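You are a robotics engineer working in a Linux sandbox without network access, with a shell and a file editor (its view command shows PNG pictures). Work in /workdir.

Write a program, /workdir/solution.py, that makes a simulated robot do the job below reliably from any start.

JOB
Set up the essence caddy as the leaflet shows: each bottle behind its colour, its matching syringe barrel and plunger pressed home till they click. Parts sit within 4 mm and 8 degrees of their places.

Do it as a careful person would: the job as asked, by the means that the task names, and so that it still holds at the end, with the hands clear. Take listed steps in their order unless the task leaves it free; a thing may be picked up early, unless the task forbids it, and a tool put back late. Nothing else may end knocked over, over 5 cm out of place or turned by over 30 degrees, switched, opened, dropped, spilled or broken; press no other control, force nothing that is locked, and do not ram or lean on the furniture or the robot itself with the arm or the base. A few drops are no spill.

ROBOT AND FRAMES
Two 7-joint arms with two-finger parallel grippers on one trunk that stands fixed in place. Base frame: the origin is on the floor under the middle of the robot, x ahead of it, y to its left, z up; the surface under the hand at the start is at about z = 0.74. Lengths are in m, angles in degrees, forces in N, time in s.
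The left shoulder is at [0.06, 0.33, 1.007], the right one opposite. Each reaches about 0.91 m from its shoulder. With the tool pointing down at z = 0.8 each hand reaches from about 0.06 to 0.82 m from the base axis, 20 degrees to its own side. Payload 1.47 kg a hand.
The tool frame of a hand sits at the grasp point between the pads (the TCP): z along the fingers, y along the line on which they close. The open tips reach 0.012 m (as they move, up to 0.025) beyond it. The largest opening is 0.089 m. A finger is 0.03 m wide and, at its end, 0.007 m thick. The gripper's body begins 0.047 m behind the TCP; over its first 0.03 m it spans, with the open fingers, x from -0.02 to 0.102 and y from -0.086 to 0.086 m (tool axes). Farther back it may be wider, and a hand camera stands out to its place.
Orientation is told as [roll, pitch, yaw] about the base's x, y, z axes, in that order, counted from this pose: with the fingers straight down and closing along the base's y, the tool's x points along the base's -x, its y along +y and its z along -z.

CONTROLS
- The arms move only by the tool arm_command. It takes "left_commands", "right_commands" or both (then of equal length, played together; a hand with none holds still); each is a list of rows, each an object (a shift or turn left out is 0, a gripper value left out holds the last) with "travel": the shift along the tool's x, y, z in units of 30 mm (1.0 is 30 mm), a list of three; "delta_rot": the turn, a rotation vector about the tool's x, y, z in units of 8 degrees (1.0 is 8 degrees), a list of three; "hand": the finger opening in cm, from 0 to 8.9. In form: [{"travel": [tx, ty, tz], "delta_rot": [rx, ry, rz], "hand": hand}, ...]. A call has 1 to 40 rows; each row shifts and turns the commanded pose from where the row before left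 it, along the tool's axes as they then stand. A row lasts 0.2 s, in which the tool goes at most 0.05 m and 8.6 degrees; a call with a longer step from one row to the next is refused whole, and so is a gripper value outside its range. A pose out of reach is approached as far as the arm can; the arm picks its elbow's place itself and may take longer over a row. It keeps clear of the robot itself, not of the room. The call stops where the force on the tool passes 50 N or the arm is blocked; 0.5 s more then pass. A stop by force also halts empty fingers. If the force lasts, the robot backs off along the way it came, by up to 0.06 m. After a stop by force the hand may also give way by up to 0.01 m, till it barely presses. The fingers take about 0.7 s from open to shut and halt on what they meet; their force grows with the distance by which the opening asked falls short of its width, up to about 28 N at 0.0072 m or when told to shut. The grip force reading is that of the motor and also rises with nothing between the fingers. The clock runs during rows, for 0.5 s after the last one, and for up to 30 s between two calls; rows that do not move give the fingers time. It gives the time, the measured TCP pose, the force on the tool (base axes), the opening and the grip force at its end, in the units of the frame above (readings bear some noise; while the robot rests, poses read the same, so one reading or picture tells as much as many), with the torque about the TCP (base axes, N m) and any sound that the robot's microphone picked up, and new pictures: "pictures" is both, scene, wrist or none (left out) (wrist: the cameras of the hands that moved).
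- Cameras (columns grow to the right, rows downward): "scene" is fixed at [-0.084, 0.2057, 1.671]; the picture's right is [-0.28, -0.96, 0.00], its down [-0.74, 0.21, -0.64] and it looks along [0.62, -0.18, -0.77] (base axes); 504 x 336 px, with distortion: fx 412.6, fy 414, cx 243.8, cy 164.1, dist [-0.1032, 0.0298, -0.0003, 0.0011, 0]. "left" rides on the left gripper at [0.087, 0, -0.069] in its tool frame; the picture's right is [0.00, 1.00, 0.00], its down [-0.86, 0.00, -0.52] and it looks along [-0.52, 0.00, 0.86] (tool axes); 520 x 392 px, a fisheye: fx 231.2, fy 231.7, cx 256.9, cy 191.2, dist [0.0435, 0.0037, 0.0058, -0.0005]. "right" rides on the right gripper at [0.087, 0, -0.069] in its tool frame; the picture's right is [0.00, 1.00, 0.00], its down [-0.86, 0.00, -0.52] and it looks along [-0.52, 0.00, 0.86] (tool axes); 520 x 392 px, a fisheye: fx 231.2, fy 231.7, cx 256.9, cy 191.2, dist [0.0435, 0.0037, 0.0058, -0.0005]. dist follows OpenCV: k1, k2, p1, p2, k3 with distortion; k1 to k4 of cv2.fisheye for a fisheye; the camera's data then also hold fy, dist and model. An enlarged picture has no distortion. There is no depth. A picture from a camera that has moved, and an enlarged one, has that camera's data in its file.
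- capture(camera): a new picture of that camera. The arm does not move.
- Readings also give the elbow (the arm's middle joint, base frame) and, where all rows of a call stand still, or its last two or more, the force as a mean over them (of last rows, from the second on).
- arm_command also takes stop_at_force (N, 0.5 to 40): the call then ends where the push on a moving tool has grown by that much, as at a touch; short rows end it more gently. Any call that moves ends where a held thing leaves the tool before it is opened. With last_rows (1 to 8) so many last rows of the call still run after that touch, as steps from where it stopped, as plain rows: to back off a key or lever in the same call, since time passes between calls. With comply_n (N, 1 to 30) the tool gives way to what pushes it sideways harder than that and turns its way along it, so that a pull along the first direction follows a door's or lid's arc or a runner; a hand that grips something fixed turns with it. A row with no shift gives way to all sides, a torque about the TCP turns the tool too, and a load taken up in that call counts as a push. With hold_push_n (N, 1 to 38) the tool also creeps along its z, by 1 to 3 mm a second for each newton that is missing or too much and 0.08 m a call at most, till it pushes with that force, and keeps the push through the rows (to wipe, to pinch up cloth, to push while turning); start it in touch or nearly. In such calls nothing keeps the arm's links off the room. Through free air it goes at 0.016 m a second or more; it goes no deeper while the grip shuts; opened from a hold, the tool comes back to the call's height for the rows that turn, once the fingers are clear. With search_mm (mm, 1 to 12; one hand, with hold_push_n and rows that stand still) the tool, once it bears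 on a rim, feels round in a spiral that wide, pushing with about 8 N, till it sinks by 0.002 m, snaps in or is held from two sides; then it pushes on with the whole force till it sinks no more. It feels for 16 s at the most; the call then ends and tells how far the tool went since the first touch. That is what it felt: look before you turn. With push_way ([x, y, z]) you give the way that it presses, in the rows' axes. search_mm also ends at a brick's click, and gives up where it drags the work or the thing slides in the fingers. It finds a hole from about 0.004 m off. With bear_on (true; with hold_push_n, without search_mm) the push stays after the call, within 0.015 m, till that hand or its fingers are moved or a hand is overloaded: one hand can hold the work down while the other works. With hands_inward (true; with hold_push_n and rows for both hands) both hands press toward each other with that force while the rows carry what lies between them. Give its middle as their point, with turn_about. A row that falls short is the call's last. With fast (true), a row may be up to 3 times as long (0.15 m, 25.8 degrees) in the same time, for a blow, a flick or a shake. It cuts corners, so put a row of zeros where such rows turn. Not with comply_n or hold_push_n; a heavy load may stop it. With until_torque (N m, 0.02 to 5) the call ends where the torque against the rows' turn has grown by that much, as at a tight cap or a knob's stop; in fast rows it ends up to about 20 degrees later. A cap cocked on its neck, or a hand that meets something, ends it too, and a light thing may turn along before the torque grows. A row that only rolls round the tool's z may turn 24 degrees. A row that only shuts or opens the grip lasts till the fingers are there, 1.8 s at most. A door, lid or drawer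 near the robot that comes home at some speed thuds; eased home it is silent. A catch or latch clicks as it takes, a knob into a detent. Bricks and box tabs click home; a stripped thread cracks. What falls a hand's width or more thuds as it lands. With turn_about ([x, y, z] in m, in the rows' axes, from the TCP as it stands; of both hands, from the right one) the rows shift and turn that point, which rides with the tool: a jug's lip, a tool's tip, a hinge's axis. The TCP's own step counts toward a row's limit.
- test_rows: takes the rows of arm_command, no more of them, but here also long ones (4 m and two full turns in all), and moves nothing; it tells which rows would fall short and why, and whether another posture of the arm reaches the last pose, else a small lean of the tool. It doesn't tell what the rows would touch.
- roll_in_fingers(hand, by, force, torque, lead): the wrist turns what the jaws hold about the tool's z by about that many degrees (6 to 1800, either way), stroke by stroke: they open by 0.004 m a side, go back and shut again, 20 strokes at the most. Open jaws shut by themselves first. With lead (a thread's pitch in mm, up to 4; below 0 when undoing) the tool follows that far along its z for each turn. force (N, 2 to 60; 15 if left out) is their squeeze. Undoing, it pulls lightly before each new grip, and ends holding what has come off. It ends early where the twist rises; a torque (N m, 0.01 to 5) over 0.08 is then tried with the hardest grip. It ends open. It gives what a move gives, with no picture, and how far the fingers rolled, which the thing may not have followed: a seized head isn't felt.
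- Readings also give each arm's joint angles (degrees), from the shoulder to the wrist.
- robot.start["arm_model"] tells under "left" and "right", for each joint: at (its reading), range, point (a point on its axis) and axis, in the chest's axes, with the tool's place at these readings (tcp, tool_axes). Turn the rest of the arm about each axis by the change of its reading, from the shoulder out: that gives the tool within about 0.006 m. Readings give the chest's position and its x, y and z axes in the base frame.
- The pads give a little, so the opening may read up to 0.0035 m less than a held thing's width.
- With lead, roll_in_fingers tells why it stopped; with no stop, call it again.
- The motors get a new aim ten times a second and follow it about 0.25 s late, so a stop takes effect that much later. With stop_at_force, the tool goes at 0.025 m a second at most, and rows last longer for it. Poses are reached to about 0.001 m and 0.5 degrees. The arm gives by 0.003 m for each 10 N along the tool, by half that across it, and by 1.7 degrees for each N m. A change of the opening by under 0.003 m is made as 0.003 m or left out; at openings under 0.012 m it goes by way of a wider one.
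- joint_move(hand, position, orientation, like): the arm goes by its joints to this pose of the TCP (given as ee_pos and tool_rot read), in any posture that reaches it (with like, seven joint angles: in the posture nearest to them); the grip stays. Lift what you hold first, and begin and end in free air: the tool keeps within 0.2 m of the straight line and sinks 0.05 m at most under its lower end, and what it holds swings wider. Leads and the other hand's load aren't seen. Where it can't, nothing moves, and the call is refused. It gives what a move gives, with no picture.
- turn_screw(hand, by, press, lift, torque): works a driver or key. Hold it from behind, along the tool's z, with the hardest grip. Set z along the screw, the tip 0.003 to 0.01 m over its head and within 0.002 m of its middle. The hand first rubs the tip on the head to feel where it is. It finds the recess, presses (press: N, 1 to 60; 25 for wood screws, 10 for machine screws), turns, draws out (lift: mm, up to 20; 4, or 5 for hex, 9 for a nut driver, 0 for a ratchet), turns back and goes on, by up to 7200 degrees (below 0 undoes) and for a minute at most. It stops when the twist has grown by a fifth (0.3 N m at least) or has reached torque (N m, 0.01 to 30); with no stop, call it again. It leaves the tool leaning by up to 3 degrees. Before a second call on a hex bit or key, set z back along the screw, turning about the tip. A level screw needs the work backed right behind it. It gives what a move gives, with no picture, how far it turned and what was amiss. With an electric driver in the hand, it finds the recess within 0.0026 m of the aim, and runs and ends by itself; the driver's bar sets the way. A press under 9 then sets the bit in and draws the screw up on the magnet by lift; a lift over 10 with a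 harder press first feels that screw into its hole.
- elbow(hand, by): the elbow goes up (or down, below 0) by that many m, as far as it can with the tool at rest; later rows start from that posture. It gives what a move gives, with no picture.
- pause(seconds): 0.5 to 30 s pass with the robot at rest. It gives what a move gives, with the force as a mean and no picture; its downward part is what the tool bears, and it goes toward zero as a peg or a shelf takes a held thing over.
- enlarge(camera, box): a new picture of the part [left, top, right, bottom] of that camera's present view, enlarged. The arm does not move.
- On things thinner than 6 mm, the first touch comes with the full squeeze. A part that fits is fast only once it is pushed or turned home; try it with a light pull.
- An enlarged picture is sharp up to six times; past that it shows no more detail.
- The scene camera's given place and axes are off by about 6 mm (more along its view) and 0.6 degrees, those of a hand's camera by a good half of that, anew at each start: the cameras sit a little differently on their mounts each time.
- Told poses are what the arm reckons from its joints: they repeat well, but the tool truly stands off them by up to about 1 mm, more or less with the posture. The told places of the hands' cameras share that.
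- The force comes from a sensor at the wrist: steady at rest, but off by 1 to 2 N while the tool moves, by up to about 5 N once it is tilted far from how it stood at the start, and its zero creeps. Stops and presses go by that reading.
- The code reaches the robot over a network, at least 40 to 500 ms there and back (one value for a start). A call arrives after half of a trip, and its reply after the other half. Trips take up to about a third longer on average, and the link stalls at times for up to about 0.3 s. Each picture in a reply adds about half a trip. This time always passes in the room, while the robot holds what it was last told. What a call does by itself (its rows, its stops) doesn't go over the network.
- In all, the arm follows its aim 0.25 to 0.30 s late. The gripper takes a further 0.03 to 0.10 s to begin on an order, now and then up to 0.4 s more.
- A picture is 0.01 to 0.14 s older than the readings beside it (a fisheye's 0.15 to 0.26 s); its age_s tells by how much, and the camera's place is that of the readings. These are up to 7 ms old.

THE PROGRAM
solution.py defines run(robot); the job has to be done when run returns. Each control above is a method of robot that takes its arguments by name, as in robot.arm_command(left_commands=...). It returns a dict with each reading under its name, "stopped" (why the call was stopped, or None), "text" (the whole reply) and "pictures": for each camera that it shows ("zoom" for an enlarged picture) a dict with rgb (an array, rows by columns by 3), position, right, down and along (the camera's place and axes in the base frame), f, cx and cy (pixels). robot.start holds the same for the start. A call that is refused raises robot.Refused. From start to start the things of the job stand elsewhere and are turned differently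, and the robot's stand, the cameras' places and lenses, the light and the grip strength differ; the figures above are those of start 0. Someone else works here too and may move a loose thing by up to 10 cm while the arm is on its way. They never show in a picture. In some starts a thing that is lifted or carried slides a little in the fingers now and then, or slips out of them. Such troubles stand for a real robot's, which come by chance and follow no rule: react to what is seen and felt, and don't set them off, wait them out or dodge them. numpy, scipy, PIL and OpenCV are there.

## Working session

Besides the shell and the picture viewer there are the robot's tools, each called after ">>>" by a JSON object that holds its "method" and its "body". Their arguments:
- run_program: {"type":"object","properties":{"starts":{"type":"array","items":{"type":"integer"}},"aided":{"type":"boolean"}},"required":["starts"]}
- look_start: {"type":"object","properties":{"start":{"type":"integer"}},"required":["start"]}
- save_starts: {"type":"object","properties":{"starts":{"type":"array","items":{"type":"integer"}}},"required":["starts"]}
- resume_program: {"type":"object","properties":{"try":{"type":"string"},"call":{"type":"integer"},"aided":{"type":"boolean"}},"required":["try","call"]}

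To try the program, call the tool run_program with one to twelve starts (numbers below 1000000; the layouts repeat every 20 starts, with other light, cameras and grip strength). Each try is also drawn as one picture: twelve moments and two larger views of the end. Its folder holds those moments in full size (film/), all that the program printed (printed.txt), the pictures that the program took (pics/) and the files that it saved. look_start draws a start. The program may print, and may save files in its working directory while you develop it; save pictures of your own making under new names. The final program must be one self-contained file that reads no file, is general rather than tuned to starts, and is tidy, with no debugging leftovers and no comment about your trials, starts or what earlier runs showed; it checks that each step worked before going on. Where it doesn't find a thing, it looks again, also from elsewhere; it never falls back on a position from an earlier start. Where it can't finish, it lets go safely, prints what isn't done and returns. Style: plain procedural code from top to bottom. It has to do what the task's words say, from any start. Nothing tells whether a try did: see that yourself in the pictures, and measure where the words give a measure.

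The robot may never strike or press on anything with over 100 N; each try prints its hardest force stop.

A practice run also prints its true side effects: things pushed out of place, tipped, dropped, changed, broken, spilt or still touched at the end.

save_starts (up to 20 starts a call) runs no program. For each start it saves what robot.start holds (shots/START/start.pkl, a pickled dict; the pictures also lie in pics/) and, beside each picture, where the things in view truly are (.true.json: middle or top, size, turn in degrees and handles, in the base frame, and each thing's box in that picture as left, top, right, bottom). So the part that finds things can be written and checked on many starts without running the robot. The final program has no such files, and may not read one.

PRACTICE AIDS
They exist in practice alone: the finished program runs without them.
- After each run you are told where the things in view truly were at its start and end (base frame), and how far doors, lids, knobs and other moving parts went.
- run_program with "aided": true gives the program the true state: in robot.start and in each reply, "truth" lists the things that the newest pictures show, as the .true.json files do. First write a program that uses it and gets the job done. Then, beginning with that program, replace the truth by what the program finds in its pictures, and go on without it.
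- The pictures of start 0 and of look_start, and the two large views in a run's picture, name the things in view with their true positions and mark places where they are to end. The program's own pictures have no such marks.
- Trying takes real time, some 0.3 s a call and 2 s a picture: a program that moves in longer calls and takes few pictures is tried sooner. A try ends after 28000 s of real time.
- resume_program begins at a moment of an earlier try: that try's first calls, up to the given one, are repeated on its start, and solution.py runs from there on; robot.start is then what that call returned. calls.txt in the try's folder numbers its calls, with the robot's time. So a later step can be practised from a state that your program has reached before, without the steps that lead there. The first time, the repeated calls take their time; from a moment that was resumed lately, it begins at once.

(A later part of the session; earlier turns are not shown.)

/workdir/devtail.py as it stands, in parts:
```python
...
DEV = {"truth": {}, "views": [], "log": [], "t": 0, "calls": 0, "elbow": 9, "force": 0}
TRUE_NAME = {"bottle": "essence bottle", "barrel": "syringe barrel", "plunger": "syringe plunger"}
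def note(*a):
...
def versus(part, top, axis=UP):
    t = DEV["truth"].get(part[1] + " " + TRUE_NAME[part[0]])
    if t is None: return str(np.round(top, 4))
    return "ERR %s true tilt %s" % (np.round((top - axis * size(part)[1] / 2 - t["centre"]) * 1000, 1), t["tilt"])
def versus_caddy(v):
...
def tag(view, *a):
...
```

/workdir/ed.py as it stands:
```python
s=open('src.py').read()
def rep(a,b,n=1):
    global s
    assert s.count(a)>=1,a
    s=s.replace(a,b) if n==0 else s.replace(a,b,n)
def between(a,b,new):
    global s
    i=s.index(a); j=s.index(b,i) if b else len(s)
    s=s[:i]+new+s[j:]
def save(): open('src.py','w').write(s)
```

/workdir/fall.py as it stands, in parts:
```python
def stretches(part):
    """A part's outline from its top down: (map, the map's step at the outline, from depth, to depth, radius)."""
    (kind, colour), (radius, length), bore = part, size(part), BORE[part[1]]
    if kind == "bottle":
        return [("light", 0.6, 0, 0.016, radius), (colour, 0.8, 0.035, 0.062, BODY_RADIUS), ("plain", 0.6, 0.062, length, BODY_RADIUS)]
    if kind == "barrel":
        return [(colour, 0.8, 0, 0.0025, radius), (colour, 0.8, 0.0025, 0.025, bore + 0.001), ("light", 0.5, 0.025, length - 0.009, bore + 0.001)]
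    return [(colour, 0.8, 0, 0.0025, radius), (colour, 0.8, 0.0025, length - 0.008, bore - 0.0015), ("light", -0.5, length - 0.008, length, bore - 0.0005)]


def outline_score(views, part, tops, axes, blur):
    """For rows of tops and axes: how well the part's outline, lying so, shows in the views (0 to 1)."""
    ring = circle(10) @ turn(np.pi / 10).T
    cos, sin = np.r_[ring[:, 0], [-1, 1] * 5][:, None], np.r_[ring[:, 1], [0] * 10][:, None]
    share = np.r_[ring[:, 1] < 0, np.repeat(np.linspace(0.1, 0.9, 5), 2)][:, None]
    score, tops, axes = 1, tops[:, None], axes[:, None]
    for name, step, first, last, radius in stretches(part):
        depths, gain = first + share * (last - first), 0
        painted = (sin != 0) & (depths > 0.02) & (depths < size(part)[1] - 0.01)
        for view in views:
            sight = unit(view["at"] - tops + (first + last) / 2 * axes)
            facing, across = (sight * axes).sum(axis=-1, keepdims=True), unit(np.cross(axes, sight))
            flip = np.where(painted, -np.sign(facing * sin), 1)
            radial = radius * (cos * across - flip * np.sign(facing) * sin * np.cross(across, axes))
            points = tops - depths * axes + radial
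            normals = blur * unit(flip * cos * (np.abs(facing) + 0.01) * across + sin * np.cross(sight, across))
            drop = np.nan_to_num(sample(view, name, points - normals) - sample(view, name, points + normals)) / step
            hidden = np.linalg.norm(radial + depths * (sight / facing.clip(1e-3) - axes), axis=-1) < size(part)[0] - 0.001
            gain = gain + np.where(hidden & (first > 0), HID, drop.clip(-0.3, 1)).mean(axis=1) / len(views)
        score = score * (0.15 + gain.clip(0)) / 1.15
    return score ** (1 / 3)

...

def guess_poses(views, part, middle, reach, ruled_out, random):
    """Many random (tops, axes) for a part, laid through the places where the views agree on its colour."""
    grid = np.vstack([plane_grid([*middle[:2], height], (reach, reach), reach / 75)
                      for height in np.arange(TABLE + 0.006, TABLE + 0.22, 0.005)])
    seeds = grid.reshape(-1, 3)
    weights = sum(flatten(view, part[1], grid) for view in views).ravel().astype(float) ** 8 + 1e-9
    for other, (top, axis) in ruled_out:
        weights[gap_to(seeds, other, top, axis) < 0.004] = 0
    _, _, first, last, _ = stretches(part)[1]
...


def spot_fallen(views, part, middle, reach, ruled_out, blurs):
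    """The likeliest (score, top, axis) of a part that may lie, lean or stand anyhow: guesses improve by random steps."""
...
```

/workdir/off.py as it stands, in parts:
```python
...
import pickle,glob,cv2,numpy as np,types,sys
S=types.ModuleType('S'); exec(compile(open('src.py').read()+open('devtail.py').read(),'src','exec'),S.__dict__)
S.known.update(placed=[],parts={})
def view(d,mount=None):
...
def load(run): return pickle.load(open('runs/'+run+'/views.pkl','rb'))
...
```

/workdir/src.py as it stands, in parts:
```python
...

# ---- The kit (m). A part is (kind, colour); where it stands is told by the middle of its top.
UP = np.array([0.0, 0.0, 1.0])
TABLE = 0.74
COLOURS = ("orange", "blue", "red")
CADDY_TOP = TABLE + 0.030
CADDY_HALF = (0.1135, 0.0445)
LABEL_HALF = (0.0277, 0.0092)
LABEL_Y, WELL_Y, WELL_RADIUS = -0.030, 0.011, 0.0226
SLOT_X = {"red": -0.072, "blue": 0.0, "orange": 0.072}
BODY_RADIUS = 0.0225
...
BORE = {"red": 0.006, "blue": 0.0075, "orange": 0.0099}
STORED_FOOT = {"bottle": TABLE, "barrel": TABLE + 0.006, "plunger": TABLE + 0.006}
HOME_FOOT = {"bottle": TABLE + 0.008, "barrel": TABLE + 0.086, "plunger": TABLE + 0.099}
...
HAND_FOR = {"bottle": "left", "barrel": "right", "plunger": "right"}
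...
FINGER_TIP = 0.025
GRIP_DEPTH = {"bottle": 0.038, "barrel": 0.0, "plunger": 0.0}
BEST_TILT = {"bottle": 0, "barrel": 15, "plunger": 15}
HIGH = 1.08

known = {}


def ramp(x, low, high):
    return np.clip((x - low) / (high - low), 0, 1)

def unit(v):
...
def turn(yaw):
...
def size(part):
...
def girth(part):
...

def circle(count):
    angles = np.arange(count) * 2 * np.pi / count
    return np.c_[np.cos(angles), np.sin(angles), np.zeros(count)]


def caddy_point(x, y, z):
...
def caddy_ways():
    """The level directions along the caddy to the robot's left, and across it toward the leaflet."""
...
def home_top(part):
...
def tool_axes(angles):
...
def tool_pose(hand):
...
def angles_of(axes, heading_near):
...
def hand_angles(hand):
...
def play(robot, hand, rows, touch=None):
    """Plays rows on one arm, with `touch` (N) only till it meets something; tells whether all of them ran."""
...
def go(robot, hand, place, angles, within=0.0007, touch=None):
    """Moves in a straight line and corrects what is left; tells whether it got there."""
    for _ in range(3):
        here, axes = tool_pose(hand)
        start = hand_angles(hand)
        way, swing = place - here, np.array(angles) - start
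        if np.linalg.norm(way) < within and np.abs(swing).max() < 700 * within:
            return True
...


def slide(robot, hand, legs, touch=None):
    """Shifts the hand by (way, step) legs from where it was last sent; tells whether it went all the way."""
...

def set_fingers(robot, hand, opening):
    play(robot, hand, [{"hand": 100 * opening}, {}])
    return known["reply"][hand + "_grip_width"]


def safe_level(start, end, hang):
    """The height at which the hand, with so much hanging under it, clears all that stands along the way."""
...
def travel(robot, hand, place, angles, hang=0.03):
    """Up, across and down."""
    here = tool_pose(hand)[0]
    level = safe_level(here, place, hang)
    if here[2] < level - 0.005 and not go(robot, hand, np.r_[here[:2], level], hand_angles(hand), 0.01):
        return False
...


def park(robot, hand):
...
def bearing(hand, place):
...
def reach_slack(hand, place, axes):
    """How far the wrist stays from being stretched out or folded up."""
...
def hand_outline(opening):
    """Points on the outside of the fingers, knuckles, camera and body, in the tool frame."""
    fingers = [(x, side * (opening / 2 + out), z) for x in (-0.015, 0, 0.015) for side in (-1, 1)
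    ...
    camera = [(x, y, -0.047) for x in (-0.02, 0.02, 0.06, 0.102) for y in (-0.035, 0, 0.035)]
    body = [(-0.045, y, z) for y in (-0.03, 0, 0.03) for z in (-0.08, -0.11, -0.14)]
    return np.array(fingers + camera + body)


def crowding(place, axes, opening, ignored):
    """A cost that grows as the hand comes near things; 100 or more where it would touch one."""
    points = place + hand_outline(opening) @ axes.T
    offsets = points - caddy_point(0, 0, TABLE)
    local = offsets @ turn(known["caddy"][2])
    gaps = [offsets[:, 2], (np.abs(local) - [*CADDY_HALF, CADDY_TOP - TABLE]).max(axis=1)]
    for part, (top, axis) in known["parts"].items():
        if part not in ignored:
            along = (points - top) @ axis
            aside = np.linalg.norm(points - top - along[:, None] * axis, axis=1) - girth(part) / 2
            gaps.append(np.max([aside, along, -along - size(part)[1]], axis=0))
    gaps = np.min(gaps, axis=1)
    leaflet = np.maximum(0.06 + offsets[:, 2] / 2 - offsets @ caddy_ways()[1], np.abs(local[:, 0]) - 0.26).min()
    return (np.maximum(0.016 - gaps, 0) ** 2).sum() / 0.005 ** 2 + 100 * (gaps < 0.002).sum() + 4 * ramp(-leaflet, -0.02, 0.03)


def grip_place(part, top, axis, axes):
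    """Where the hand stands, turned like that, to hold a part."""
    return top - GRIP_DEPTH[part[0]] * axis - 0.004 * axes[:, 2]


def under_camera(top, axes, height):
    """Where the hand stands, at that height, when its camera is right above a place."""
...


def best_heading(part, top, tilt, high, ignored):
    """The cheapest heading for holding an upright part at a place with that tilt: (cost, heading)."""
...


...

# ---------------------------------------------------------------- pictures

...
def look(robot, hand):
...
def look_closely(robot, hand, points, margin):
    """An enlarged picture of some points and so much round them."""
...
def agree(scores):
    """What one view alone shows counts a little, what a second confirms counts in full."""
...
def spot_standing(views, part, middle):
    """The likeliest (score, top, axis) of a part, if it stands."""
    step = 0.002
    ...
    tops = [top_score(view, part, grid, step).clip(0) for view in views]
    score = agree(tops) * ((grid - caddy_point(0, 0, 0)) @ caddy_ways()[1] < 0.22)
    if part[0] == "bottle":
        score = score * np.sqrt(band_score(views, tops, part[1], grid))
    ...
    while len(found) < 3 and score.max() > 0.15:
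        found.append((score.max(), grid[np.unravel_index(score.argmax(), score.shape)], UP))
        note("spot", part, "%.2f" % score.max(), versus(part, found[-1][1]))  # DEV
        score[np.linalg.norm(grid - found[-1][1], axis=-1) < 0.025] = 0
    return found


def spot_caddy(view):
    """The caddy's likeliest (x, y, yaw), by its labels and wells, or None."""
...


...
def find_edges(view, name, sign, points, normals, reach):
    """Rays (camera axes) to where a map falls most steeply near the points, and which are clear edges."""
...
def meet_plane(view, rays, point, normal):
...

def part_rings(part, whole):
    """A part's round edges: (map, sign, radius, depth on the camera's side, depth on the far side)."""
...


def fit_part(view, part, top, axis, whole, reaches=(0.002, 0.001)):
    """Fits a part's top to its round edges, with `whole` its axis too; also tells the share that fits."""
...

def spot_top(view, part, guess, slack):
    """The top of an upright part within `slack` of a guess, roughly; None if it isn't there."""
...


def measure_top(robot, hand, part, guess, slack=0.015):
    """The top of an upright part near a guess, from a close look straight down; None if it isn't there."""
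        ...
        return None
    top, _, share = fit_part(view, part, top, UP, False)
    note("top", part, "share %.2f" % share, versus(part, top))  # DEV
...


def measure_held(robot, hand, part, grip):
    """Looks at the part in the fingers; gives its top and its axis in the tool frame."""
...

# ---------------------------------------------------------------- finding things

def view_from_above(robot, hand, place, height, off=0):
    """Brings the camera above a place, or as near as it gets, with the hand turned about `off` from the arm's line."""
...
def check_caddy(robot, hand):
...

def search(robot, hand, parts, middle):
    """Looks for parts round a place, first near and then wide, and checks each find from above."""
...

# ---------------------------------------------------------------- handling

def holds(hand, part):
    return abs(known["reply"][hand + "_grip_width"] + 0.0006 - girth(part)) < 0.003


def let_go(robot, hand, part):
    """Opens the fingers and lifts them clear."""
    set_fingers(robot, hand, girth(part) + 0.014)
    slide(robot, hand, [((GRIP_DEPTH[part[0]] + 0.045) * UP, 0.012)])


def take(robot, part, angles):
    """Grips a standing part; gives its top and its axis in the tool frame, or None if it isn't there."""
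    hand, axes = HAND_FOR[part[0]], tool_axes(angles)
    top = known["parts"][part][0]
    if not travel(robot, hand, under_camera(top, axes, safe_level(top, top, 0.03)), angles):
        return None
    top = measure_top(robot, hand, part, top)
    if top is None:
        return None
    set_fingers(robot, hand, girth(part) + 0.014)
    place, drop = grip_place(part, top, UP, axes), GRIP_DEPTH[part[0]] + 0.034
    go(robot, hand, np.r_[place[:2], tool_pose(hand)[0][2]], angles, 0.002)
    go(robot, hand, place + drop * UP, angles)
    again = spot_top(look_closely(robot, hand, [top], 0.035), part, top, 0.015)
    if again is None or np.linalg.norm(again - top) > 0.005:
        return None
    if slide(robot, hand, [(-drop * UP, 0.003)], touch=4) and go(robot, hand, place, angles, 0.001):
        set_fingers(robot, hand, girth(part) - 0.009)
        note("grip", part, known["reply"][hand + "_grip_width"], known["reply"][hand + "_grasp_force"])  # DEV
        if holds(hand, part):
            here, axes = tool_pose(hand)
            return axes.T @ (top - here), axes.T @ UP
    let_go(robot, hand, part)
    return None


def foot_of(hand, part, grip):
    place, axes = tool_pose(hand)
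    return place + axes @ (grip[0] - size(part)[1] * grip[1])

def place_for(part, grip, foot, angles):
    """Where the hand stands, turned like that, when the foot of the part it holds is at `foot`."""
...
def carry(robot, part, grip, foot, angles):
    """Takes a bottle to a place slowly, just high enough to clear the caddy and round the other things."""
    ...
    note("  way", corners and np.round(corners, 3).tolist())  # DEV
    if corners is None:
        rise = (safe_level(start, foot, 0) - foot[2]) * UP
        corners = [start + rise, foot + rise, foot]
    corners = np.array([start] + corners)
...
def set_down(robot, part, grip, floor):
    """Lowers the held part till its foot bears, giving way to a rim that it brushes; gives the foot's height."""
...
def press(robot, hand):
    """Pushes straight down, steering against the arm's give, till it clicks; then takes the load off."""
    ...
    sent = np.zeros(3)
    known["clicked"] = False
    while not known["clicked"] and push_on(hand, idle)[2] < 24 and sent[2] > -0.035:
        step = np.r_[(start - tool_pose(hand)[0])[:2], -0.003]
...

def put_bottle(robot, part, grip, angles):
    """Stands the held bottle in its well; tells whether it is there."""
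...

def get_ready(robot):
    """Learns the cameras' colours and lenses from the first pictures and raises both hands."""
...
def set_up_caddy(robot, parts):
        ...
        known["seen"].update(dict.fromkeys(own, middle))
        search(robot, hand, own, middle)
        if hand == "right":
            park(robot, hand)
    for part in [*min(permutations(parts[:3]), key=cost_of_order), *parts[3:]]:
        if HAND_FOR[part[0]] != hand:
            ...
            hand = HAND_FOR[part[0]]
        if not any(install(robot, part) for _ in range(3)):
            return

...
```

```bash
cd /workdir && cp src.py src_v2.py && cat > p1.py <<'EOF'
exec(open('ed.py').read())
rep('''CADDY_HALF = (0.1135, 0.0445)
''','''CADDY_HALF = (0.1135, 0.0445)
BLOCK_TOP = TABLE + 0.040
BLOCK_HALF = (0.067, 0.047)
''')
rep('''where it stands is told by the middle of its top.''','''where it is, is told by the middle of its top and its axis.''')
rep('''GRIP_DEPTH = {"bottle": 0.038, "barrel": 0.0, "plunger": 0.0}
BEST_TILT = {"bottle": 0, "barrel": 15, "plunger": 15}
HIGH = 1.08
''','''HIGH = 1.08
# A hold is the point of a part between the pads: (depth under the part's top, distance beyond the TCP).
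PLAIN_HOLD = {"bottle": (0.038, 0.004), "barrel": (0.0, 0.004), "plunger": (0.0, 0.004)}
BEST_TILT = {"bottle": 0, "barrel": 15, "plunger": 15}
# Where to feel for a mouth, in steps ahead of and beside the hand.
TRIALS = sorted(((ahead, aside, 0) for ahead in range(-3, 4) for aside in (-1, 0, 1)), key=lambda t: np.hypot(t[0], 2.5 * t[1]))[:17]
''')
rep('''def circle(count):''','''def stretches(part):
    """A part's outline from its top down: (map, the map's step at the outline, from depth, to depth, radius)."""
    (kind, colour), (radius, length), bore = part, size(part), BORE[part[1]]
    if kind == "bottle":
        return [("light", 0.6, 0, 0.016, radius), (colour, 0.8, 0.035, 0.062, BODY_RADIUS),
                ("plain", 0.6, 0.062, length, BODY_RADIUS)]
    if kind == "barrel":
        return [(colour, 0.8, 0, 0.0025, radius), (colour, 0.8, 0.0025, 0.025, bore + 0.001),
                ("light", 0.5, 0.025, length - 0.009, bore + 0.001)]
    return [(colour, 0.8, 0, 0.0025, radius), (colour, 0.8, 0.0025, length - 0.008, bore - 0.0015),
            ("light", -0.5, length - 0.008, length, bore - 0.0005)]


def width_at(part, hold):
    return 2 * stretches(part)[hold[0] > 0][-1]


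def gap_to(points, part, top, axis):
    """How far points are outside a part."""
    along = (points - top) @ axis
    aside = np.linalg.norm(points - top - along[:, None] * axis, axis=1) - girth(part) / 2
    return np.max([aside, along, -along - size(part)[1]], axis=0)


def circle(count):''')
rep('''def set_fingers(robot, hand, opening):
    play(robot, hand, [{"hand": 100 * opening}, {}])
    return known["reply"][hand + "_grip_width"]
''','''def set_fingers(robot, hand, opening):
    known["opening"] = max(opening, 0)
    play(robot, hand, [{"hand": 100 * known["opening"]}, {}])
''')
rep('''    here = tool_pose(hand)[0]
    level = safe_level(here, place, hang)
''','''    here, axes = tool_pose(hand)
    lowest = min((hand_outline(0.089) @ turned[2]).min() for turned in (axes, tool_axes(angles)))
    level = safe_level(here, place, max(hang, -lowest))
''')
rep('''    body = [(-0.045, y, z) for y in (-0.03, 0, 0.03) for z in (-0.08, -0.11, -0.14)]
    return np.array(fingers + camera + body)
''','''    body = [(-0.045, y, z) for y in (-0.03, 0, 0.03) for z in (-0.08, -0.11, -0.14)]
    wrist = [(-0.055, y, z) for y in (-0.04, 0, 0.04) for z in (-0.18, -0.22, -0.26)]
    return np.array(fingers + camera + body + wrist)
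''')
rep('''knuckles, camera and body, in''','''knuckles, camera, body and wrist, in''')
between('def crowding','def under_camera','''def crowding(place, axes, opening, ignored):
    """A cost that grows as the hand comes near things; 100 or more where it would touch one."""
    points = place + hand_outline(opening) @ axes.T
    offsets = points - caddy_point(0, 0, TABLE)
    on_caddy = np.abs(offsets @ turn(known["caddy"][2]))
    on_block = np.abs((points - [*known["block"][:2], TABLE]) @ turn(known["block"][2]))
    gaps = [offsets[:, 2], (on_caddy - [*CADDY_HALF, CADDY_TOP - TABLE]).max(axis=1),
            (on_block - [*BLOCK_HALF, BLOCK_TOP - TABLE]).max(axis=1)]
    gaps += [gap_to(points, part, *pose) for part, pose in known["parts"].items() if part not in ignored]
    gaps = np.min(gaps, axis=1)
    leaflet = np.maximum(0.06 + offsets[:, 2] / 2 - offsets @ caddy_ways()[1], on_caddy[:, 0] - 0.26).min()
    return (np.maximum(0.016 - gaps, 0) ** 2).sum() / 0.005 ** 2 + 100 * (gaps < 0.0015).sum() + 4 * ramp(-leaflet, -0.02, 0.03)


def grip_place(top, axis, hold, axes):
    """Where the hand stands, turned like that, to hold a part."""
    return top - hold[0] * axis - hold[1] * axes[:, 2]


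''')
between('def best_heading','# ---------------------------------------------------------------- pictures','''def best_angles(part, top, axis, hold, tilt, opening, high, ignored):
    """The cheapest (cost, hand angles) for holding a part at a place, with that tilt against the part's axis."""
    hand, options = HAND_FOR[part[0]], [(np.inf, ())]
    ahead, leaning = bearing(hand, top), Rotation.align_vectors([axis], [UP])[0].as_matrix()
    for spin in np.degrees(np.arctan2(axis[1], axis[0])) + np.arange(0, 360, 10):
        axes = leaning @ tool_axes((spin, 0, tilt))
        angles = angles_of(axes, ahead)
        if abs(angles[0] - ahead) > (135 if axis is UP else 150) or abs(angles[1]) > 35 or not -45 < angles[2] < 95:
            continue
        place = grip_place(top, axis, hold, axes)
        spots = [place, np.r_[place[:2], high]] + [under_camera(top, axes, high)] * (axis is UP)
        slack = min(reach_slack(hand, spot, axes) for spot in spots)
        awkward = (((angles - [ahead, 0, BEST_TILT[part[0]]]) / [60, 10, 14]) ** 2).sum()
        strain = (max(0.04 - slack, 0) / 0.015) ** 2 + 100 * (slack < 0)
        options.append((awkward + strain + crowding(place, axes, opening, ignored), tuple(angles)))
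    return min(options)


def best_put(part, hold, tilt, high):
    goal, slot = home_top(part), [other for other in known["parts"] if other[1] == part[1]]
    ignored = [other for other in slot if other == part or other in known["placed"]]
    return best_angles(part, goal, UP, hold, tilt, girth(part) + 0.014, max(high, goal[2] + 0.07), ignored)


def other_holds(part, axis):
    """The (hold, tilt) pairs for a part that is hard to get at: by the fingertips, or by its body clear of its flange."""
    radius, length = size(part)
    depths = [0.0] * (part[0] != "bottle") + list(np.arange(0.032, length - 0.035, 0.011))
    return [((depth, out), tilt) for depth in depths for out in (0.004, 0.012, 0.017, 0.021)
            for tilt in (range(0, 61, 10) if axis is UP else range(-40, 91, 10))
            if depth == 0 or part[0] == "bottle" or depth * abs(np.sin(np.radians(tilt))) - radius * np.cos(np.radians(tilt)) > 0.018]


def choose_hold(part):
    """A hold, and hand angles for taking a part and for putting it in upright."""
    top, axis = known["parts"][part]
    high = safe_level(top, home_top(part), size(part)[1] - PLAIN_HOLD[part[0]][0])
    plain = [(PLAIN_HOLD[part[0]], tilt) for tilt in range(0, 61, 5)]
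    options = []
    for holds in [plain] * (axis is UP) + [other_holds(part, axis)]:
        for hold, tilt in holds:
            take_cost, take_angles = best_angles(part, top, axis, hold, tilt, width_at(part, hold) + 0.014, high, [part])
            put_cost, put_angles = best_put(part, hold, tilt, high)
            unsure = (hold[1] / 0.004) ** 2 + 25 * (hold[0] == 0 and axis is not UP)
            options.append((take_cost + put_cost + unsure, hold, take_angles, put_angles))
        if min(options)[0] < 100:
            break
    _, hold, take_angles, put_angles = min(options)
    note("plan", part, "cost %.1f" % min(options)[0], np.round(hold, 3), np.round(take_angles), np.round(put_angles))  # DEV
    return hold, np.array(take_angles), np.array(put_angles)


def easy_angles(part, angles):
    """Hand angles for looking or pushing straight down on a part's home: these, unless they are tilted too far."""
    if -1 < angles[2] < 61:
        return angles
    return np.array(min(best_put(part, PLAIN_HOLD[part[0]], tilt, 0) for tilt in range(0, 61, 5))[1])


''')
rep('''    score = agree(tops) * ((grid - caddy_point(0, 0, 0)) @ caddy_ways()[1] < 0.22)
''','''    offsets = grid - caddy_point(0, 0, 0)
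    beside_caddy = (np.abs(offsets @ turn(known["caddy"][2]))[..., :2] > CADDY_HALF).any(axis=-1)
    score = agree(tops) * beside_caddy * (offsets @ caddy_ways()[1] < 0.22)
''')
rep('''"""The likeliest (score, top, axis) of a part, if it stands."""''','''"""The likeliest tops of a part, if it stands on the table or in the block."""''')
rep('''        found.append((score.max(), grid[np.unravel_index(score.argmax(), score.shape)], UP))
        note("spot", part, "%.2f" % score.max(), versus(part, found[-1][1]))  # DEV
        score[np.linalg.norm(grid - found[-1][1], axis=-1) < 0.025] = 0
''','''        found.append(grid[np.unravel_index(score.argmax(), score.shape)])
        note("spot", part, "%.2f" % score.max(), versus(part, found[-1]))  # DEV
        score[np.linalg.norm(grid - found[-1], axis=-1) < 0.025] = 0
''')
f=open('fall.py').read()
f=f[f.index('def outline_score'):f.index('HID = ')].replace('HID','0.3')+'\n'+f[f.index('def guess_poses'):]
rep('def spot_caddy(view):',f+'''

def settle(part, top, axis):
    """Sets a part that all but stands on a floor, or all but lies on the table, exactly so."""
    length = size(part)[1]
    ends = np.array([top, top - length * axis])
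    if axis[2] > np.cos(np.radians(7)):
        floors = np.array([TABLE, STORED_FOOT[part[0]], HOME_FOOT["bottle"], CADDY_TOP, BLOCK_TOP, ends[1, 2] + 0.005])
        nearest = np.abs(floors - ends[1, 2]).argmin()
        return (top if nearest == len(floors) - 1 else np.r_[top[:2], floors[nearest] + length]), UP
    resting = TABLE + np.array([girth(part) / 2, stretches(part)[-1][-1]])
    if np.abs(ends[:, 2] - resting).max() < 0.006:
        ends[:, 2] = resting
    return ends[0], unit(ends[0] - ends[1])


def spot_caddy(view):''')
between('def part_rings','def spot_top','''def part_rings(part):
    """The round edges at a part's top: (map, sign, radius, depth on the camera's side, depth on the far side)."""
    kind, colour = part
    if kind == "bottle":
        return [("light", -1, 0.0032, 0.004, 0.004)]
    return [(colour, 1, size(part)[0], 0.002, 0.0)] + [(colour, -1, BORE[colour], 0.0, 0.002)] * (kind == "barrel")


def fit_top(view, part, top):
    """Fits an upright part's top to its round edges; also tells the share that fits."""
    outward = circle(72)
    for reach in (0.002, 0.001):
        rims, radii = [], []
        for name, sign, radius, near_depth, far_depth in part_rings(part):
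            depths = np.where(outward @ (view["at"] - top) > radius, near_depth, far_depth)
            points = top - np.outer(depths, UP) + radius * outward
            rays, clear = find_edges(view, name, sign, points, outward, reach)
            rims += list(meet_plane(view, rays, points, UP)[clear, :2])
            radii += [radius] * clear.sum()
        if len(radii) < 10:
            return top, 0

        def misfit(middle):
            return (np.linalg.norm(np.array(rims) - middle, axis=1) - radii) / 0.00025

        top = np.r_[least_squares(misfit, top[:2], loss="cauchy", x_scale=1e-3).x, top[2]]
    return top, (np.abs(misfit(top[:2])) < 2).sum() / len(outward) / len(part_rings(part))


''')
rep('top, _, share = fit_part(view, part, top, UP, False)','top, share = fit_top(view, part, top)')
between('def measure_held','# ---------------------------------------------------------------- finding things','')
between('def search(','# ---------------------------------------------------------------- handling','''def find_standing(robot, hand, views, part, middle, tried):
    """Checks from above the places where a part seems to stand; gives its (top, axis) or None."""
    for top in spot_standing(views, part, middle):
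        taken = [other for other, _ in known["parts"].values()] + [other for name, other in tried if name == part]
        if all(np.linalg.norm((top - other)[:2]) > 0.015 for other in taken):
            tried.append((part, top))
            view_from_above(robot, hand, top, 1.04)
            top = measure_top(robot, hand, part, top)
            if top is not None:
                return top, UP
    return None


def find_fallen(robot, hand, views, part, middle):
    """Checks from three sides the places where a part seems to have fallen; gives its (top, axis) or None."""
    left, away = caddy_ways()
    ruled_out, doubted = list(known["parts"].items()), []
    for _ in range(3):
        score, top, axis = spot_fallen(views, part, middle, 0.3, ruled_out + doubted, np.geomspace(0.004, 0.0015, 12))
        note("fallen?", part, "%.2f" % score, versus(part, top, axis))  # DEV
        if score < 0.33:
            return None
        doubted.append((part, (top, axis)))
        place, closer = top - size(part)[1] / 2 * axis, []
        for along, across in ((0.11, -0.07), (0, 0.11), (-0.11, -0.07)):
            view_from_above(robot, hand, place + along * left + across * away, 1.02)
            closer.append(look_closely(robot, hand, [place], 0.085))
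            tag(closer[-1], "fallen", part, place, ruled_out)  # DEV
        score, top, axis = spot_fallen(closer, part, place, 0.07, ruled_out, np.geomspace(0.003, 0.0007, 22))
        note("fallen", part, "%.2f" % score, versus(part, top, axis), "settled", versus(part, *settle(part, top, axis)))  # DEV
        if score > 0.42:
            return settle(part, top, axis)
    return None


def search(robot, hand, parts, middle, may_have_fallen):
    """Looks for parts round a place, first near and then wide; tells whether all were found."""
    left, away = caddy_ways()
    middle = middle - max((middle - caddy_point(0, 0, 0)) @ away - 0.05, 0) * away
    views, tried = [], []
    set_fingers(robot, hand, 0.089)
    for ring in (((0.1, -0.04), (0, 0.05), (-0.1, -0.04)), ((-0.24, 0.03), (0, -0.12), (0.24, 0.03))):
        for along, across in ring:
            view_from_above(robot, hand, middle + along * left + across * away, 1.05)
            views.append(look(robot, hand))
        for part in [part for part in parts if part not in known["parts"]]:
            pose = find_standing(robot, hand, views, part, middle, tried)
            if pose is None and may_have_fallen:
                pose = find_fallen(robot, hand, views, part, middle)
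            if pose is not None:
                known["parts"][part], known["seen"][part] = pose, pose[0]
        if all(part in known["parts"] for part in parts):
            return True
    return False


''')
between('def holds','def foot_of','''def holds(hand, part):
    return known["opening"] + 0.003 < known["reply"][hand + "_grip_width"] < girth(part) + 0.003


def let_go(robot, hand, part, grip):
    """Opens the fingers and lifts them clear."""
    set_fingers(robot, hand, girth(part) + 0.014)
    slide(robot, hand, [((max(grip[0] @ grip[1], 0) + 0.049) * UP, 0.012)])


def take(robot, part, hold, angles):
    """Grips a part; gives the grip, which is its top and its axis in the tool frame, or None if that fails."""
    hand, axes = HAND_FOR[part[0]], tool_axes(angles)
    top, axis = known["parts"][part]
    if axis is UP:
        arrived = travel(robot, hand, under_camera(top, axes, safe_level(top, top, 0.03)), angles)
        top = measure_top(robot, hand, part, top) if arrived else None
        if top is None:
            return None
    set_fingers(robot, hand, width_at(part, hold) + 0.014)
    place, above = grip_place(top, axis, hold, axes), (hold[0] + 0.034) * unit(UP - axes[2, 1] * axes[:, 1])
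    if not (travel(robot, hand, place + above, angles) and go(robot, hand, place + above, angles)):
        return None
    if axis is UP:
        again = spot_top(look_closely(robot, hand, [top], 0.035), part, top, 0.015)
        if again is None or np.linalg.norm(again - top) > 0.005:
            return None
    if slide(robot, hand, [(-above, 0.003)], touch=4) and go(robot, hand, place, angles, 0.001):
        set_fingers(robot, hand, width_at(part, hold) - 0.009)
        note("grip", part, known["reply"][hand + "_grip_width"], known["reply"][hand + "_grasp_force"], known["reply"][hand + "_joint angles"])  # DEV
        if holds(hand, part):
            here, axes = tool_pose(hand)
            return axes.T @ (top - here), axes.T @ axis
        set_fingers(robot, hand, width_at(part, hold) + 0.014)
    slide(robot, hand, [(above, 0.012)])
    return None


''')
rep('''    if corners is None:
        rise = (safe_level(start, foot, 0) - foot[2]) * UP
''','''    turning = np.abs(angles - first)[1:].max() > 3
    if corners is None or turning:
        rise = (safe_level(start, foot, 0.035 * turning) - foot[2]) * UP
''')
rep('''    known["clicked"] = False
    while not known''','''    while not known''')
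between('def put_bottle','def get_ready','''def feel_in(robot, part, grip, angles, mouth, floor, to_click=False):
    """Lowers the held part into a mouth, trying round about while it meets the rim; tells whether it went in."""
    hand = HAND_FOR[part[0]]
    known["clicked"] = False
    for trial in TRIALS:
        over = np.r_[(mouth + 0.0025 * turn(np.radians(angles[0])) @ trial)[:2], foot_of(hand, part, grip)[2]]
        if not (go(robot, hand, place_for(part, grip, over, angles), angles) and holds(hand, part)):
            return False
        note("  trial", trial, peek(robot, hand, part, grip))  # DEV
        foot = set_down(robot, part, grip, floor)
        if press(robot, hand) if to_click else foot < mouth[2] - 0.007:
            return True
        slide(robot, hand, [((0.025 if part[0] == "bottle" else 0.008) * UP, 0.004)])
    return False


def put_bottle(robot, part, grip, angles):
    """Stands the held bottle in its well; tells whether it is there."""
    hand, goal = HAND_FOR[part[0]], home_top(part)
    mouth = np.r_[goal[:2], CADDY_TOP]
    if not (carry(robot, part, grip, mouth + 0.012 * UP, angles) and feel_in(robot, part, grip, angles, mouth, HOME_FOOT["bottle"])):
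        return False
    let_go(robot, hand, part, grip)
    angles = easy_angles(part, angles)
    travel(robot, hand, under_camera(goal, tool_axes(angles), 0.92), angles)
    top = measure_top(robot, hand, part, goal)
    return top is not None and np.linalg.norm(top - goal) < 0.004


def bring_over(robot, part, grip, angles, below):
    """Brings the held part's foot right over the mouth of the part below; gives that mouth, or None."""
    hand, length = HAND_FOR[part[0]], size(part)[1]
    mouth, looking = home_top(below), easy_angles(part, angles)
    level = max(mouth[2] + length + 0.03, safe_level(mouth, mouth, length + 0.005))
    if not (slide(robot, hand, [(0.045 * UP, 0.008)])
            and travel(robot, hand, under_camera(mouth, tool_axes(looking), level), looking, length + 0.005)):
        return None
    mouth = measure_top(robot, hand, below, mouth, 0.012)
    if mouth is None:
        return None
    over = place_for(part, grip, mouth + 0.02 * UP, angles)
    arrived = go(robot, hand, np.r_[over[:2], level], angles, 0.002) and go(robot, hand, over, angles)
    return mouth if arrived else None


def put_barrel(robot, part, grip, angles):
    """Presses the held barrel into its bottle; tells whether it clicked."""
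    mouth = bring_over(robot, part, grip, angles, ("bottle", part[1]))
    if mouth is None or not feel_in(robot, part, grip, angles, mouth, HOME_FOOT["barrel"], to_click=True):
        return False
    let_go(robot, HAND_FOR[part[0]], part, grip)
    return True


def put_plunger(robot, part, grip, angles):
    """Starts the held plunger in its barrel and pushes it home with the shut fingertips; tells whether it clicked."""
    hand = HAND_FOR[part[0]]
    mouth = bring_over(robot, part, grip, angles, ("barrel", part[1]))
    if mouth is None:
        return False
    fingers = (hand_outline(0)[:30] @ tool_axes(angles)[2]).min() + place_for(part, grip, np.zeros(3), angles)[2]
    if not feel_in(robot, part, grip, angles, mouth, max(HOME_FOOT["plunger"] + 0.017, mouth[2] + 0.007 - fingers)):
        return False
    top = foot_of(hand, part, grip)[2] + size(part)[1] + 0.002
    let_go(robot, hand, part, grip)
    set_fingers(robot, hand, 0)
    angles = easy_angles(part, angles)
    place = np.r_[mouth[:2], top] - tool_axes(angles) @ [-0.013, 0, FINGER_TIP]
    go(robot, hand, np.r_[place[:2], max(place[2], tool_pose(hand)[0][2])], angles, 0.002)
    go(robot, hand, place, angles)
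    slide(robot, hand, [((home_top(part)[2] + 0.007 - top) * UP, 0.002)], touch=4)
    clicked = press(robot, hand)
    note("  clicked", clicked, "top off by %.4f" % (tool_pose(hand)[0][2] - place[2] + top - home_top(part)[2]))  # DEV
    slide(robot, hand, [(0.03 * UP, 0.01)])
    return clicked


def put_back(robot, part, grip, foot, angles):
    """Returns a part that would not go in to where it was taken from."""
    hand, length = HAND_FOR[part[0]], size(part)[1]
    if part[0] == "bottle":
        if carry(robot, part, grip, np.r_[foot[:2], max(foot[2], CADDY_TOP) + 0.035], angles) or holds(hand, part):
            set_down(robot, part, grip, foot[2])
    elif slide(robot, hand, [(0.03 * UP, 0.005)]):
        if travel(robot, hand, place_for(part, grip, foot + 0.055 * UP, angles), angles, length + 0.005):
            feel_in(robot, part, grip, angles, foot + 0.034 * UP, foot[2])


def install(robot, part):
    """One go at a part, from finding it to seeing it home; tells whether it is."""
    hand = HAND_FOR[part[0]]
    if part[0] == "bottle" and not check_caddy(robot, hand):
        return False
    if part not in known["parts"] and not search(robot, hand, [part], known["seen"][part], True):
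        return False
    hold, take_angles, put_angles = choose_hold(part)
    grip = take(robot, part, hold, take_angles)
    del known["parts"][part]
    if grip is None:
        return False
    origin = foot_of(hand, part, grip)
    if {"bottle": put_bottle, "barrel": put_barrel, "plunger": put_plunger}[part[0]](robot, part, grip, put_angles):
        known["placed"].append(part)
        known["parts"][part] = home_top(part), UP
        return True
    note("FAILED", part, "holds", holds(hand, part), known["reply"][hand + "_grip_width"], "foot", foot_of(hand, part, grip), "from", origin)  # DEV
    if holds(hand, part):
        put_back(robot, part, grip, origin, take_angles)
    known["seen"][part] = foot_of(hand, part, grip)
    let_go(robot, hand, part, grip)
    return False


''')
rep('''        search(robot, hand, own, middle)
        if hand == "right":
            park(robot, hand)
''','''        search(robot, hand, own, middle, False)
        if hand == "right":
            park(robot, hand)
    stored = np.array([known["seen"][part][:2] for part in parts[3:]])
    lengthwise = np.linalg.svd(stored - stored.mean(axis=0))[2][0]
    known["block"] = np.r_[stored.mean(axis=0), np.arctan2(lengthwise[1], lengthwise[0])]
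''')
rep('for _ in range(3)):\n            return','for _ in range(5)):\n            return')
save()
s=open('devtail.py').read()
s=s.replace('''"ERR %s true tilt %s" % (np.round((top - axis * size(part)[1] / 2 - t["centre"]) * 1000, 1), t["tilt"])''','''"ERR %s true tilt %s" % (np.round((top - axis * size(part)[1] / 2 - t["centre"]) * 1000, 1), t["tilt"]) + ("" if axis is UP else " seen %.0f" % np.degrees(np.arccos(axis[2].clip(-1, 1))))
def peek(robot, hand, part, grip):
    if not DEV["truth"]: return ""
    place, axes = tool_pose(hand)
    top, axis = place + axes @ grip[0], axes @ grip[1]
    if DEV.get("peeked") != id(grip):
        DEV["peeked"] = id(grip); DEV["grip"] = grip
        tag(look_closely(robot, hand, [top, top - size(part)[1] * axis], 0.025), "held", part, top, axis)
        return "held %s %s %s" % (part, versus(part, top, axis), known["reply"][hand + "_joint angles"])
    return ""''')
open('devtail.py','w').write(s)
EOF
python3 p1.py && cat > drops.py <<'EOF'
def dropping(real):
    def put(robot, part, grip, b):
        hand = HAND_FOR[part[0]]
        if "rng" not in DEV:
            rng = DEV["rng"] = np.random.default_rng(int(robot.start["pictures"]["scene"]["rgb"].sum()))
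            DEV["drops"] = [(k, COLOURS[i]) for k, n in zip(HAND_FOR, DROPS) for i in rng.permutation(3)[:n]]
        if part not in DEV["drops"]: return real(robot, part, grip, b)
        DEV["drops"].remove(part)
        a, top, goal, f, was = hand_angles(hand), tool_pose(hand)[0], home_top(part), DEV["rng"].uniform(0.05, 1), known["opening"]
        if part[0] == "bottle":
            slide(robot, hand, [(0.1 * UP, 0.02)])
            go(robot, hand, tool_pose(hand)[0] + f * 0.7 * (goal - top) * [1, 1, 0], a + [0, 0, 25], 0.01)
        else:
            level = max(goal[2] + 0.06, 0.87 + size(part)[1])
            slide(robot, hand, [(0.045 * UP, 0.008)])
            travel(robot, hand, np.r_[(top + f * (goal - top))[:2], level], a + f * (b - a), size(part)[1] + 0.005)
        set_fingers(robot, hand, girth(part) + 0.02); set_fingers(robot, hand, was)
        known["reply"] = robot.pause(seconds=2); robot.capture(camera="scene")
        t = DEV["truth"].get(part[1] + " " + TRUE_NAME[part[0]])
        if t: note("DROPPED", part, t["centre"], t["tilt"], t["foot_top_z"])
        return False
    return put
put_bottle, put_barrel, put_plunger = map(dropping, (put_bottle, put_barrel, put_plunger))
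DROPS = (1, 2, 2)
EOF
cat src.py devtail.py drops.py > solution.py; python3 -m pyflakes solution.py 2>/dev/null | head
cat > t_p.py <<'EOF'
from off import *
import itertools,time
L=pickle.load(open('layouts.pkl','rb'))
def layout(T):
    c,_,y=T['marble essence caddy']; S.known.update(caddy=np.r_[c[:2],np.radians(y)],parts={},placed=[],seen={})
    b,_,y=T['syringe block']; S.known['block']=np.r_[b[:2],np.radians(y)]
    P=[(k,c) for k in S.HAND_FOR for c in S.COLOURS]
    for p in P:
        t=T.get(p[1]+' '+S.TRUE_NAME[p[0]])
        if t: S.known['seen'][p]=t[0]+[0,0,S.size(p)[1]/2]; S.known['parts'][p]=(S.known['seen'][p],S.UP)
    return P
if __name__=='__main__':
  for s,T in L.items():
    P=layout(T); o=''; t0=time.time()
    for p in [*min(itertools.permutations(P[:3]),key=S.cost_of_order),*P[3:]]:
        if p not in S.known['parts']: continue
        S.DEV['log'].clear(); h,a,b=S.choose_hold(p); cost=S.DEV['log'][0].split('cost ')[1].split()[0]
        o+='|%s t%.0f %.0f>%.0f%s'%(cost.split('.')[0],a[2],a[0],b[0],'' if h==S.PLAIN_HOLD[p[0]] else str(h))
        S.known['placed'].append(p); S.known['parts'][p]=(S.home_top(p),S.UP)
    print(s,o,'%.0fs'%(time.time()-t0))
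EOF
python3 t_p.py
```

```text
0 |18 t30 -20>-40|7 t5 -20>10|5 t-0 -10>10|4 t20 120>30|4 t15 -10>30|1 t20 10>30|3 t20 30>30|1 t15 40>30|1 t20 20>30 4s
1 |9 t-0 60>-60|5 t-0 -60>-60|9 t-0 -80>-60|3 t20 110>30|6 t10 -30>50|1 t15 -20>50|1 t15 60>30|1 t15 30>50|1 t15 -10>50 4s
2 |6 t-0 -60>-60|7 t-0 -80>-60|4 t-0 40>-50|3 t10 -30>40|6 t10 -40>50|1 t10 -20>60|1 t15 70>40|1 t10 60>50|1 t15 0>60 4s
3 |5 t5 10>-80|5 t0 0>-90|8 t-0 50>30|4 t20 140>50|7 t10 90>50|2 t15 0>50|4 t15 70>50|2 t20 0>50|3 t15 50>50 7s
4 |5 t-0 -70>-30|4 t-0 -10>-70|5 t-0 -20>-70|4 t20 -20>50|6 t15 -10>40|3 t20 -20>40|5 t15 60>50|5 t15 50>40|5 t15 20>40 6s
5 |4 t-0 -10>-70|5 t-0 -20>-70|4 t0 0>-80|4 t15 0>40|4 t15 0>40|1 t15 20>50|1 t20 40>40|3 t10 30>40|1 t15 40>50 4s
6 |7 t-0 60>-60|5 t-0 -60>-60|6 t-0 10>-60|3 t20 120>40|9 t15 160>50|4 t10 130>50|2 t15 100>40|1 t15 70>50|2 t10 80>50 4s
7 |4 t-0 40>-60|8 t-0 -20>-60|5 t-0 -80>-50|6 t20 100>40|7 t15 -60>60|4 t15 -70>50|1 t15 -20>40|2 t15 -40>50|1 t15 -20>50 4s
8 |4 t-0 -50>-50|5 t-0 -50>-50|4 t-0 10>-50|4 t10 -40>30|4 t15 -10>60|1 t15 10>50|1 t20 30>30|1 t20 50>50|1 t15 20>40 4s
9 |4 t-0 -60>-60|5 t-0 30>-60|4 t-0 20>-60|3 t10 -30>40|5 t15 -30>50|1 t15 0>50|1 t20 40>40|2 t15 0>50|1 t15 20>50 4s
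10 |5 t5 10>-80|6 t-0 50>-80|18 t20 120>-80|3 t20 140>50|9 t10 170>60|4 t10 140>60|3 t10 90>50|1 t20 80>60|2 t10 90>60 4s
11 |11 t-0 -60>-60|5 t-0 -60>-70|5 t0 0>-70|3 t15 -10>40|4 t10 20>50|1 t15 0>50|1 t20 -10>40|1 t15 20>50|1 t15 40>50 3s
12 |5 t-0 -60>-70|5 t-0 -10>-70|5 t0 0>-60|4 t20 -20>30|4 t15 -10>40|1 t15 10>40|1 t20 30>30|1 t15 40>40|1 t15 20>40 4s
13 |16 t20 -30>-30|8 t10 0>20|26 t35 -10>10|2 t20 60>30|5 t15 10>30|4 t25 -50>30|1 t15 20>30|1 t20 30>30|3 t30 20>30 4s
14 |8 t-0 10>-40|8 t-0 -10>-40|13 t10 -140>-50|4 t20 0>50|6 t15 -20>70|1 t10 10>60|1 t20 50>50|1 t15 70>60|1 t15 40>60 3s
15 |5 t-0 60>-60|5 t5 30>-60|16 t15 -120>-70|4 t15 10>50|4 t15 20>60|1 t15 30>60|2 t15 80>50|1 t15 10>60|1 t15 60>60 3s
16 |7 t-0 -50>-70|15 t15 -120>-90|6 t-0 -30>-60|4 t20 -10>50|5 t15 -30>60|1 t10 0>60|2 t20 60>50|1 t15 60>60|2 t15 60>60 3s
17 |4 t-0 10>-60|6 t-0 -70>-60|9 t-0 40>-60|4 t10 -30>40|7 t10 -40>50|2 t10 -10>50|1 t15 70>40|2 t15 100>50|1 t15 0>50 3s
18 |5 t-0 -40>-60|9 t-0 -40>-60|10 t10 20>-60|3 t10 -30>30|4 t20 0>50|3 t25 10>50|1 t20 40>30|2 t20 50>50|3 t25 10>40 3s
19 |8 t-0 -30>-60|5 t-0 -60>-60|9 t-0 -10>-120|4 t20 -10>40|5 t10 -10>50|1 t10 10>50|2 t20 40>40|2 t15 60>50|2 t20 0>50 3s
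```

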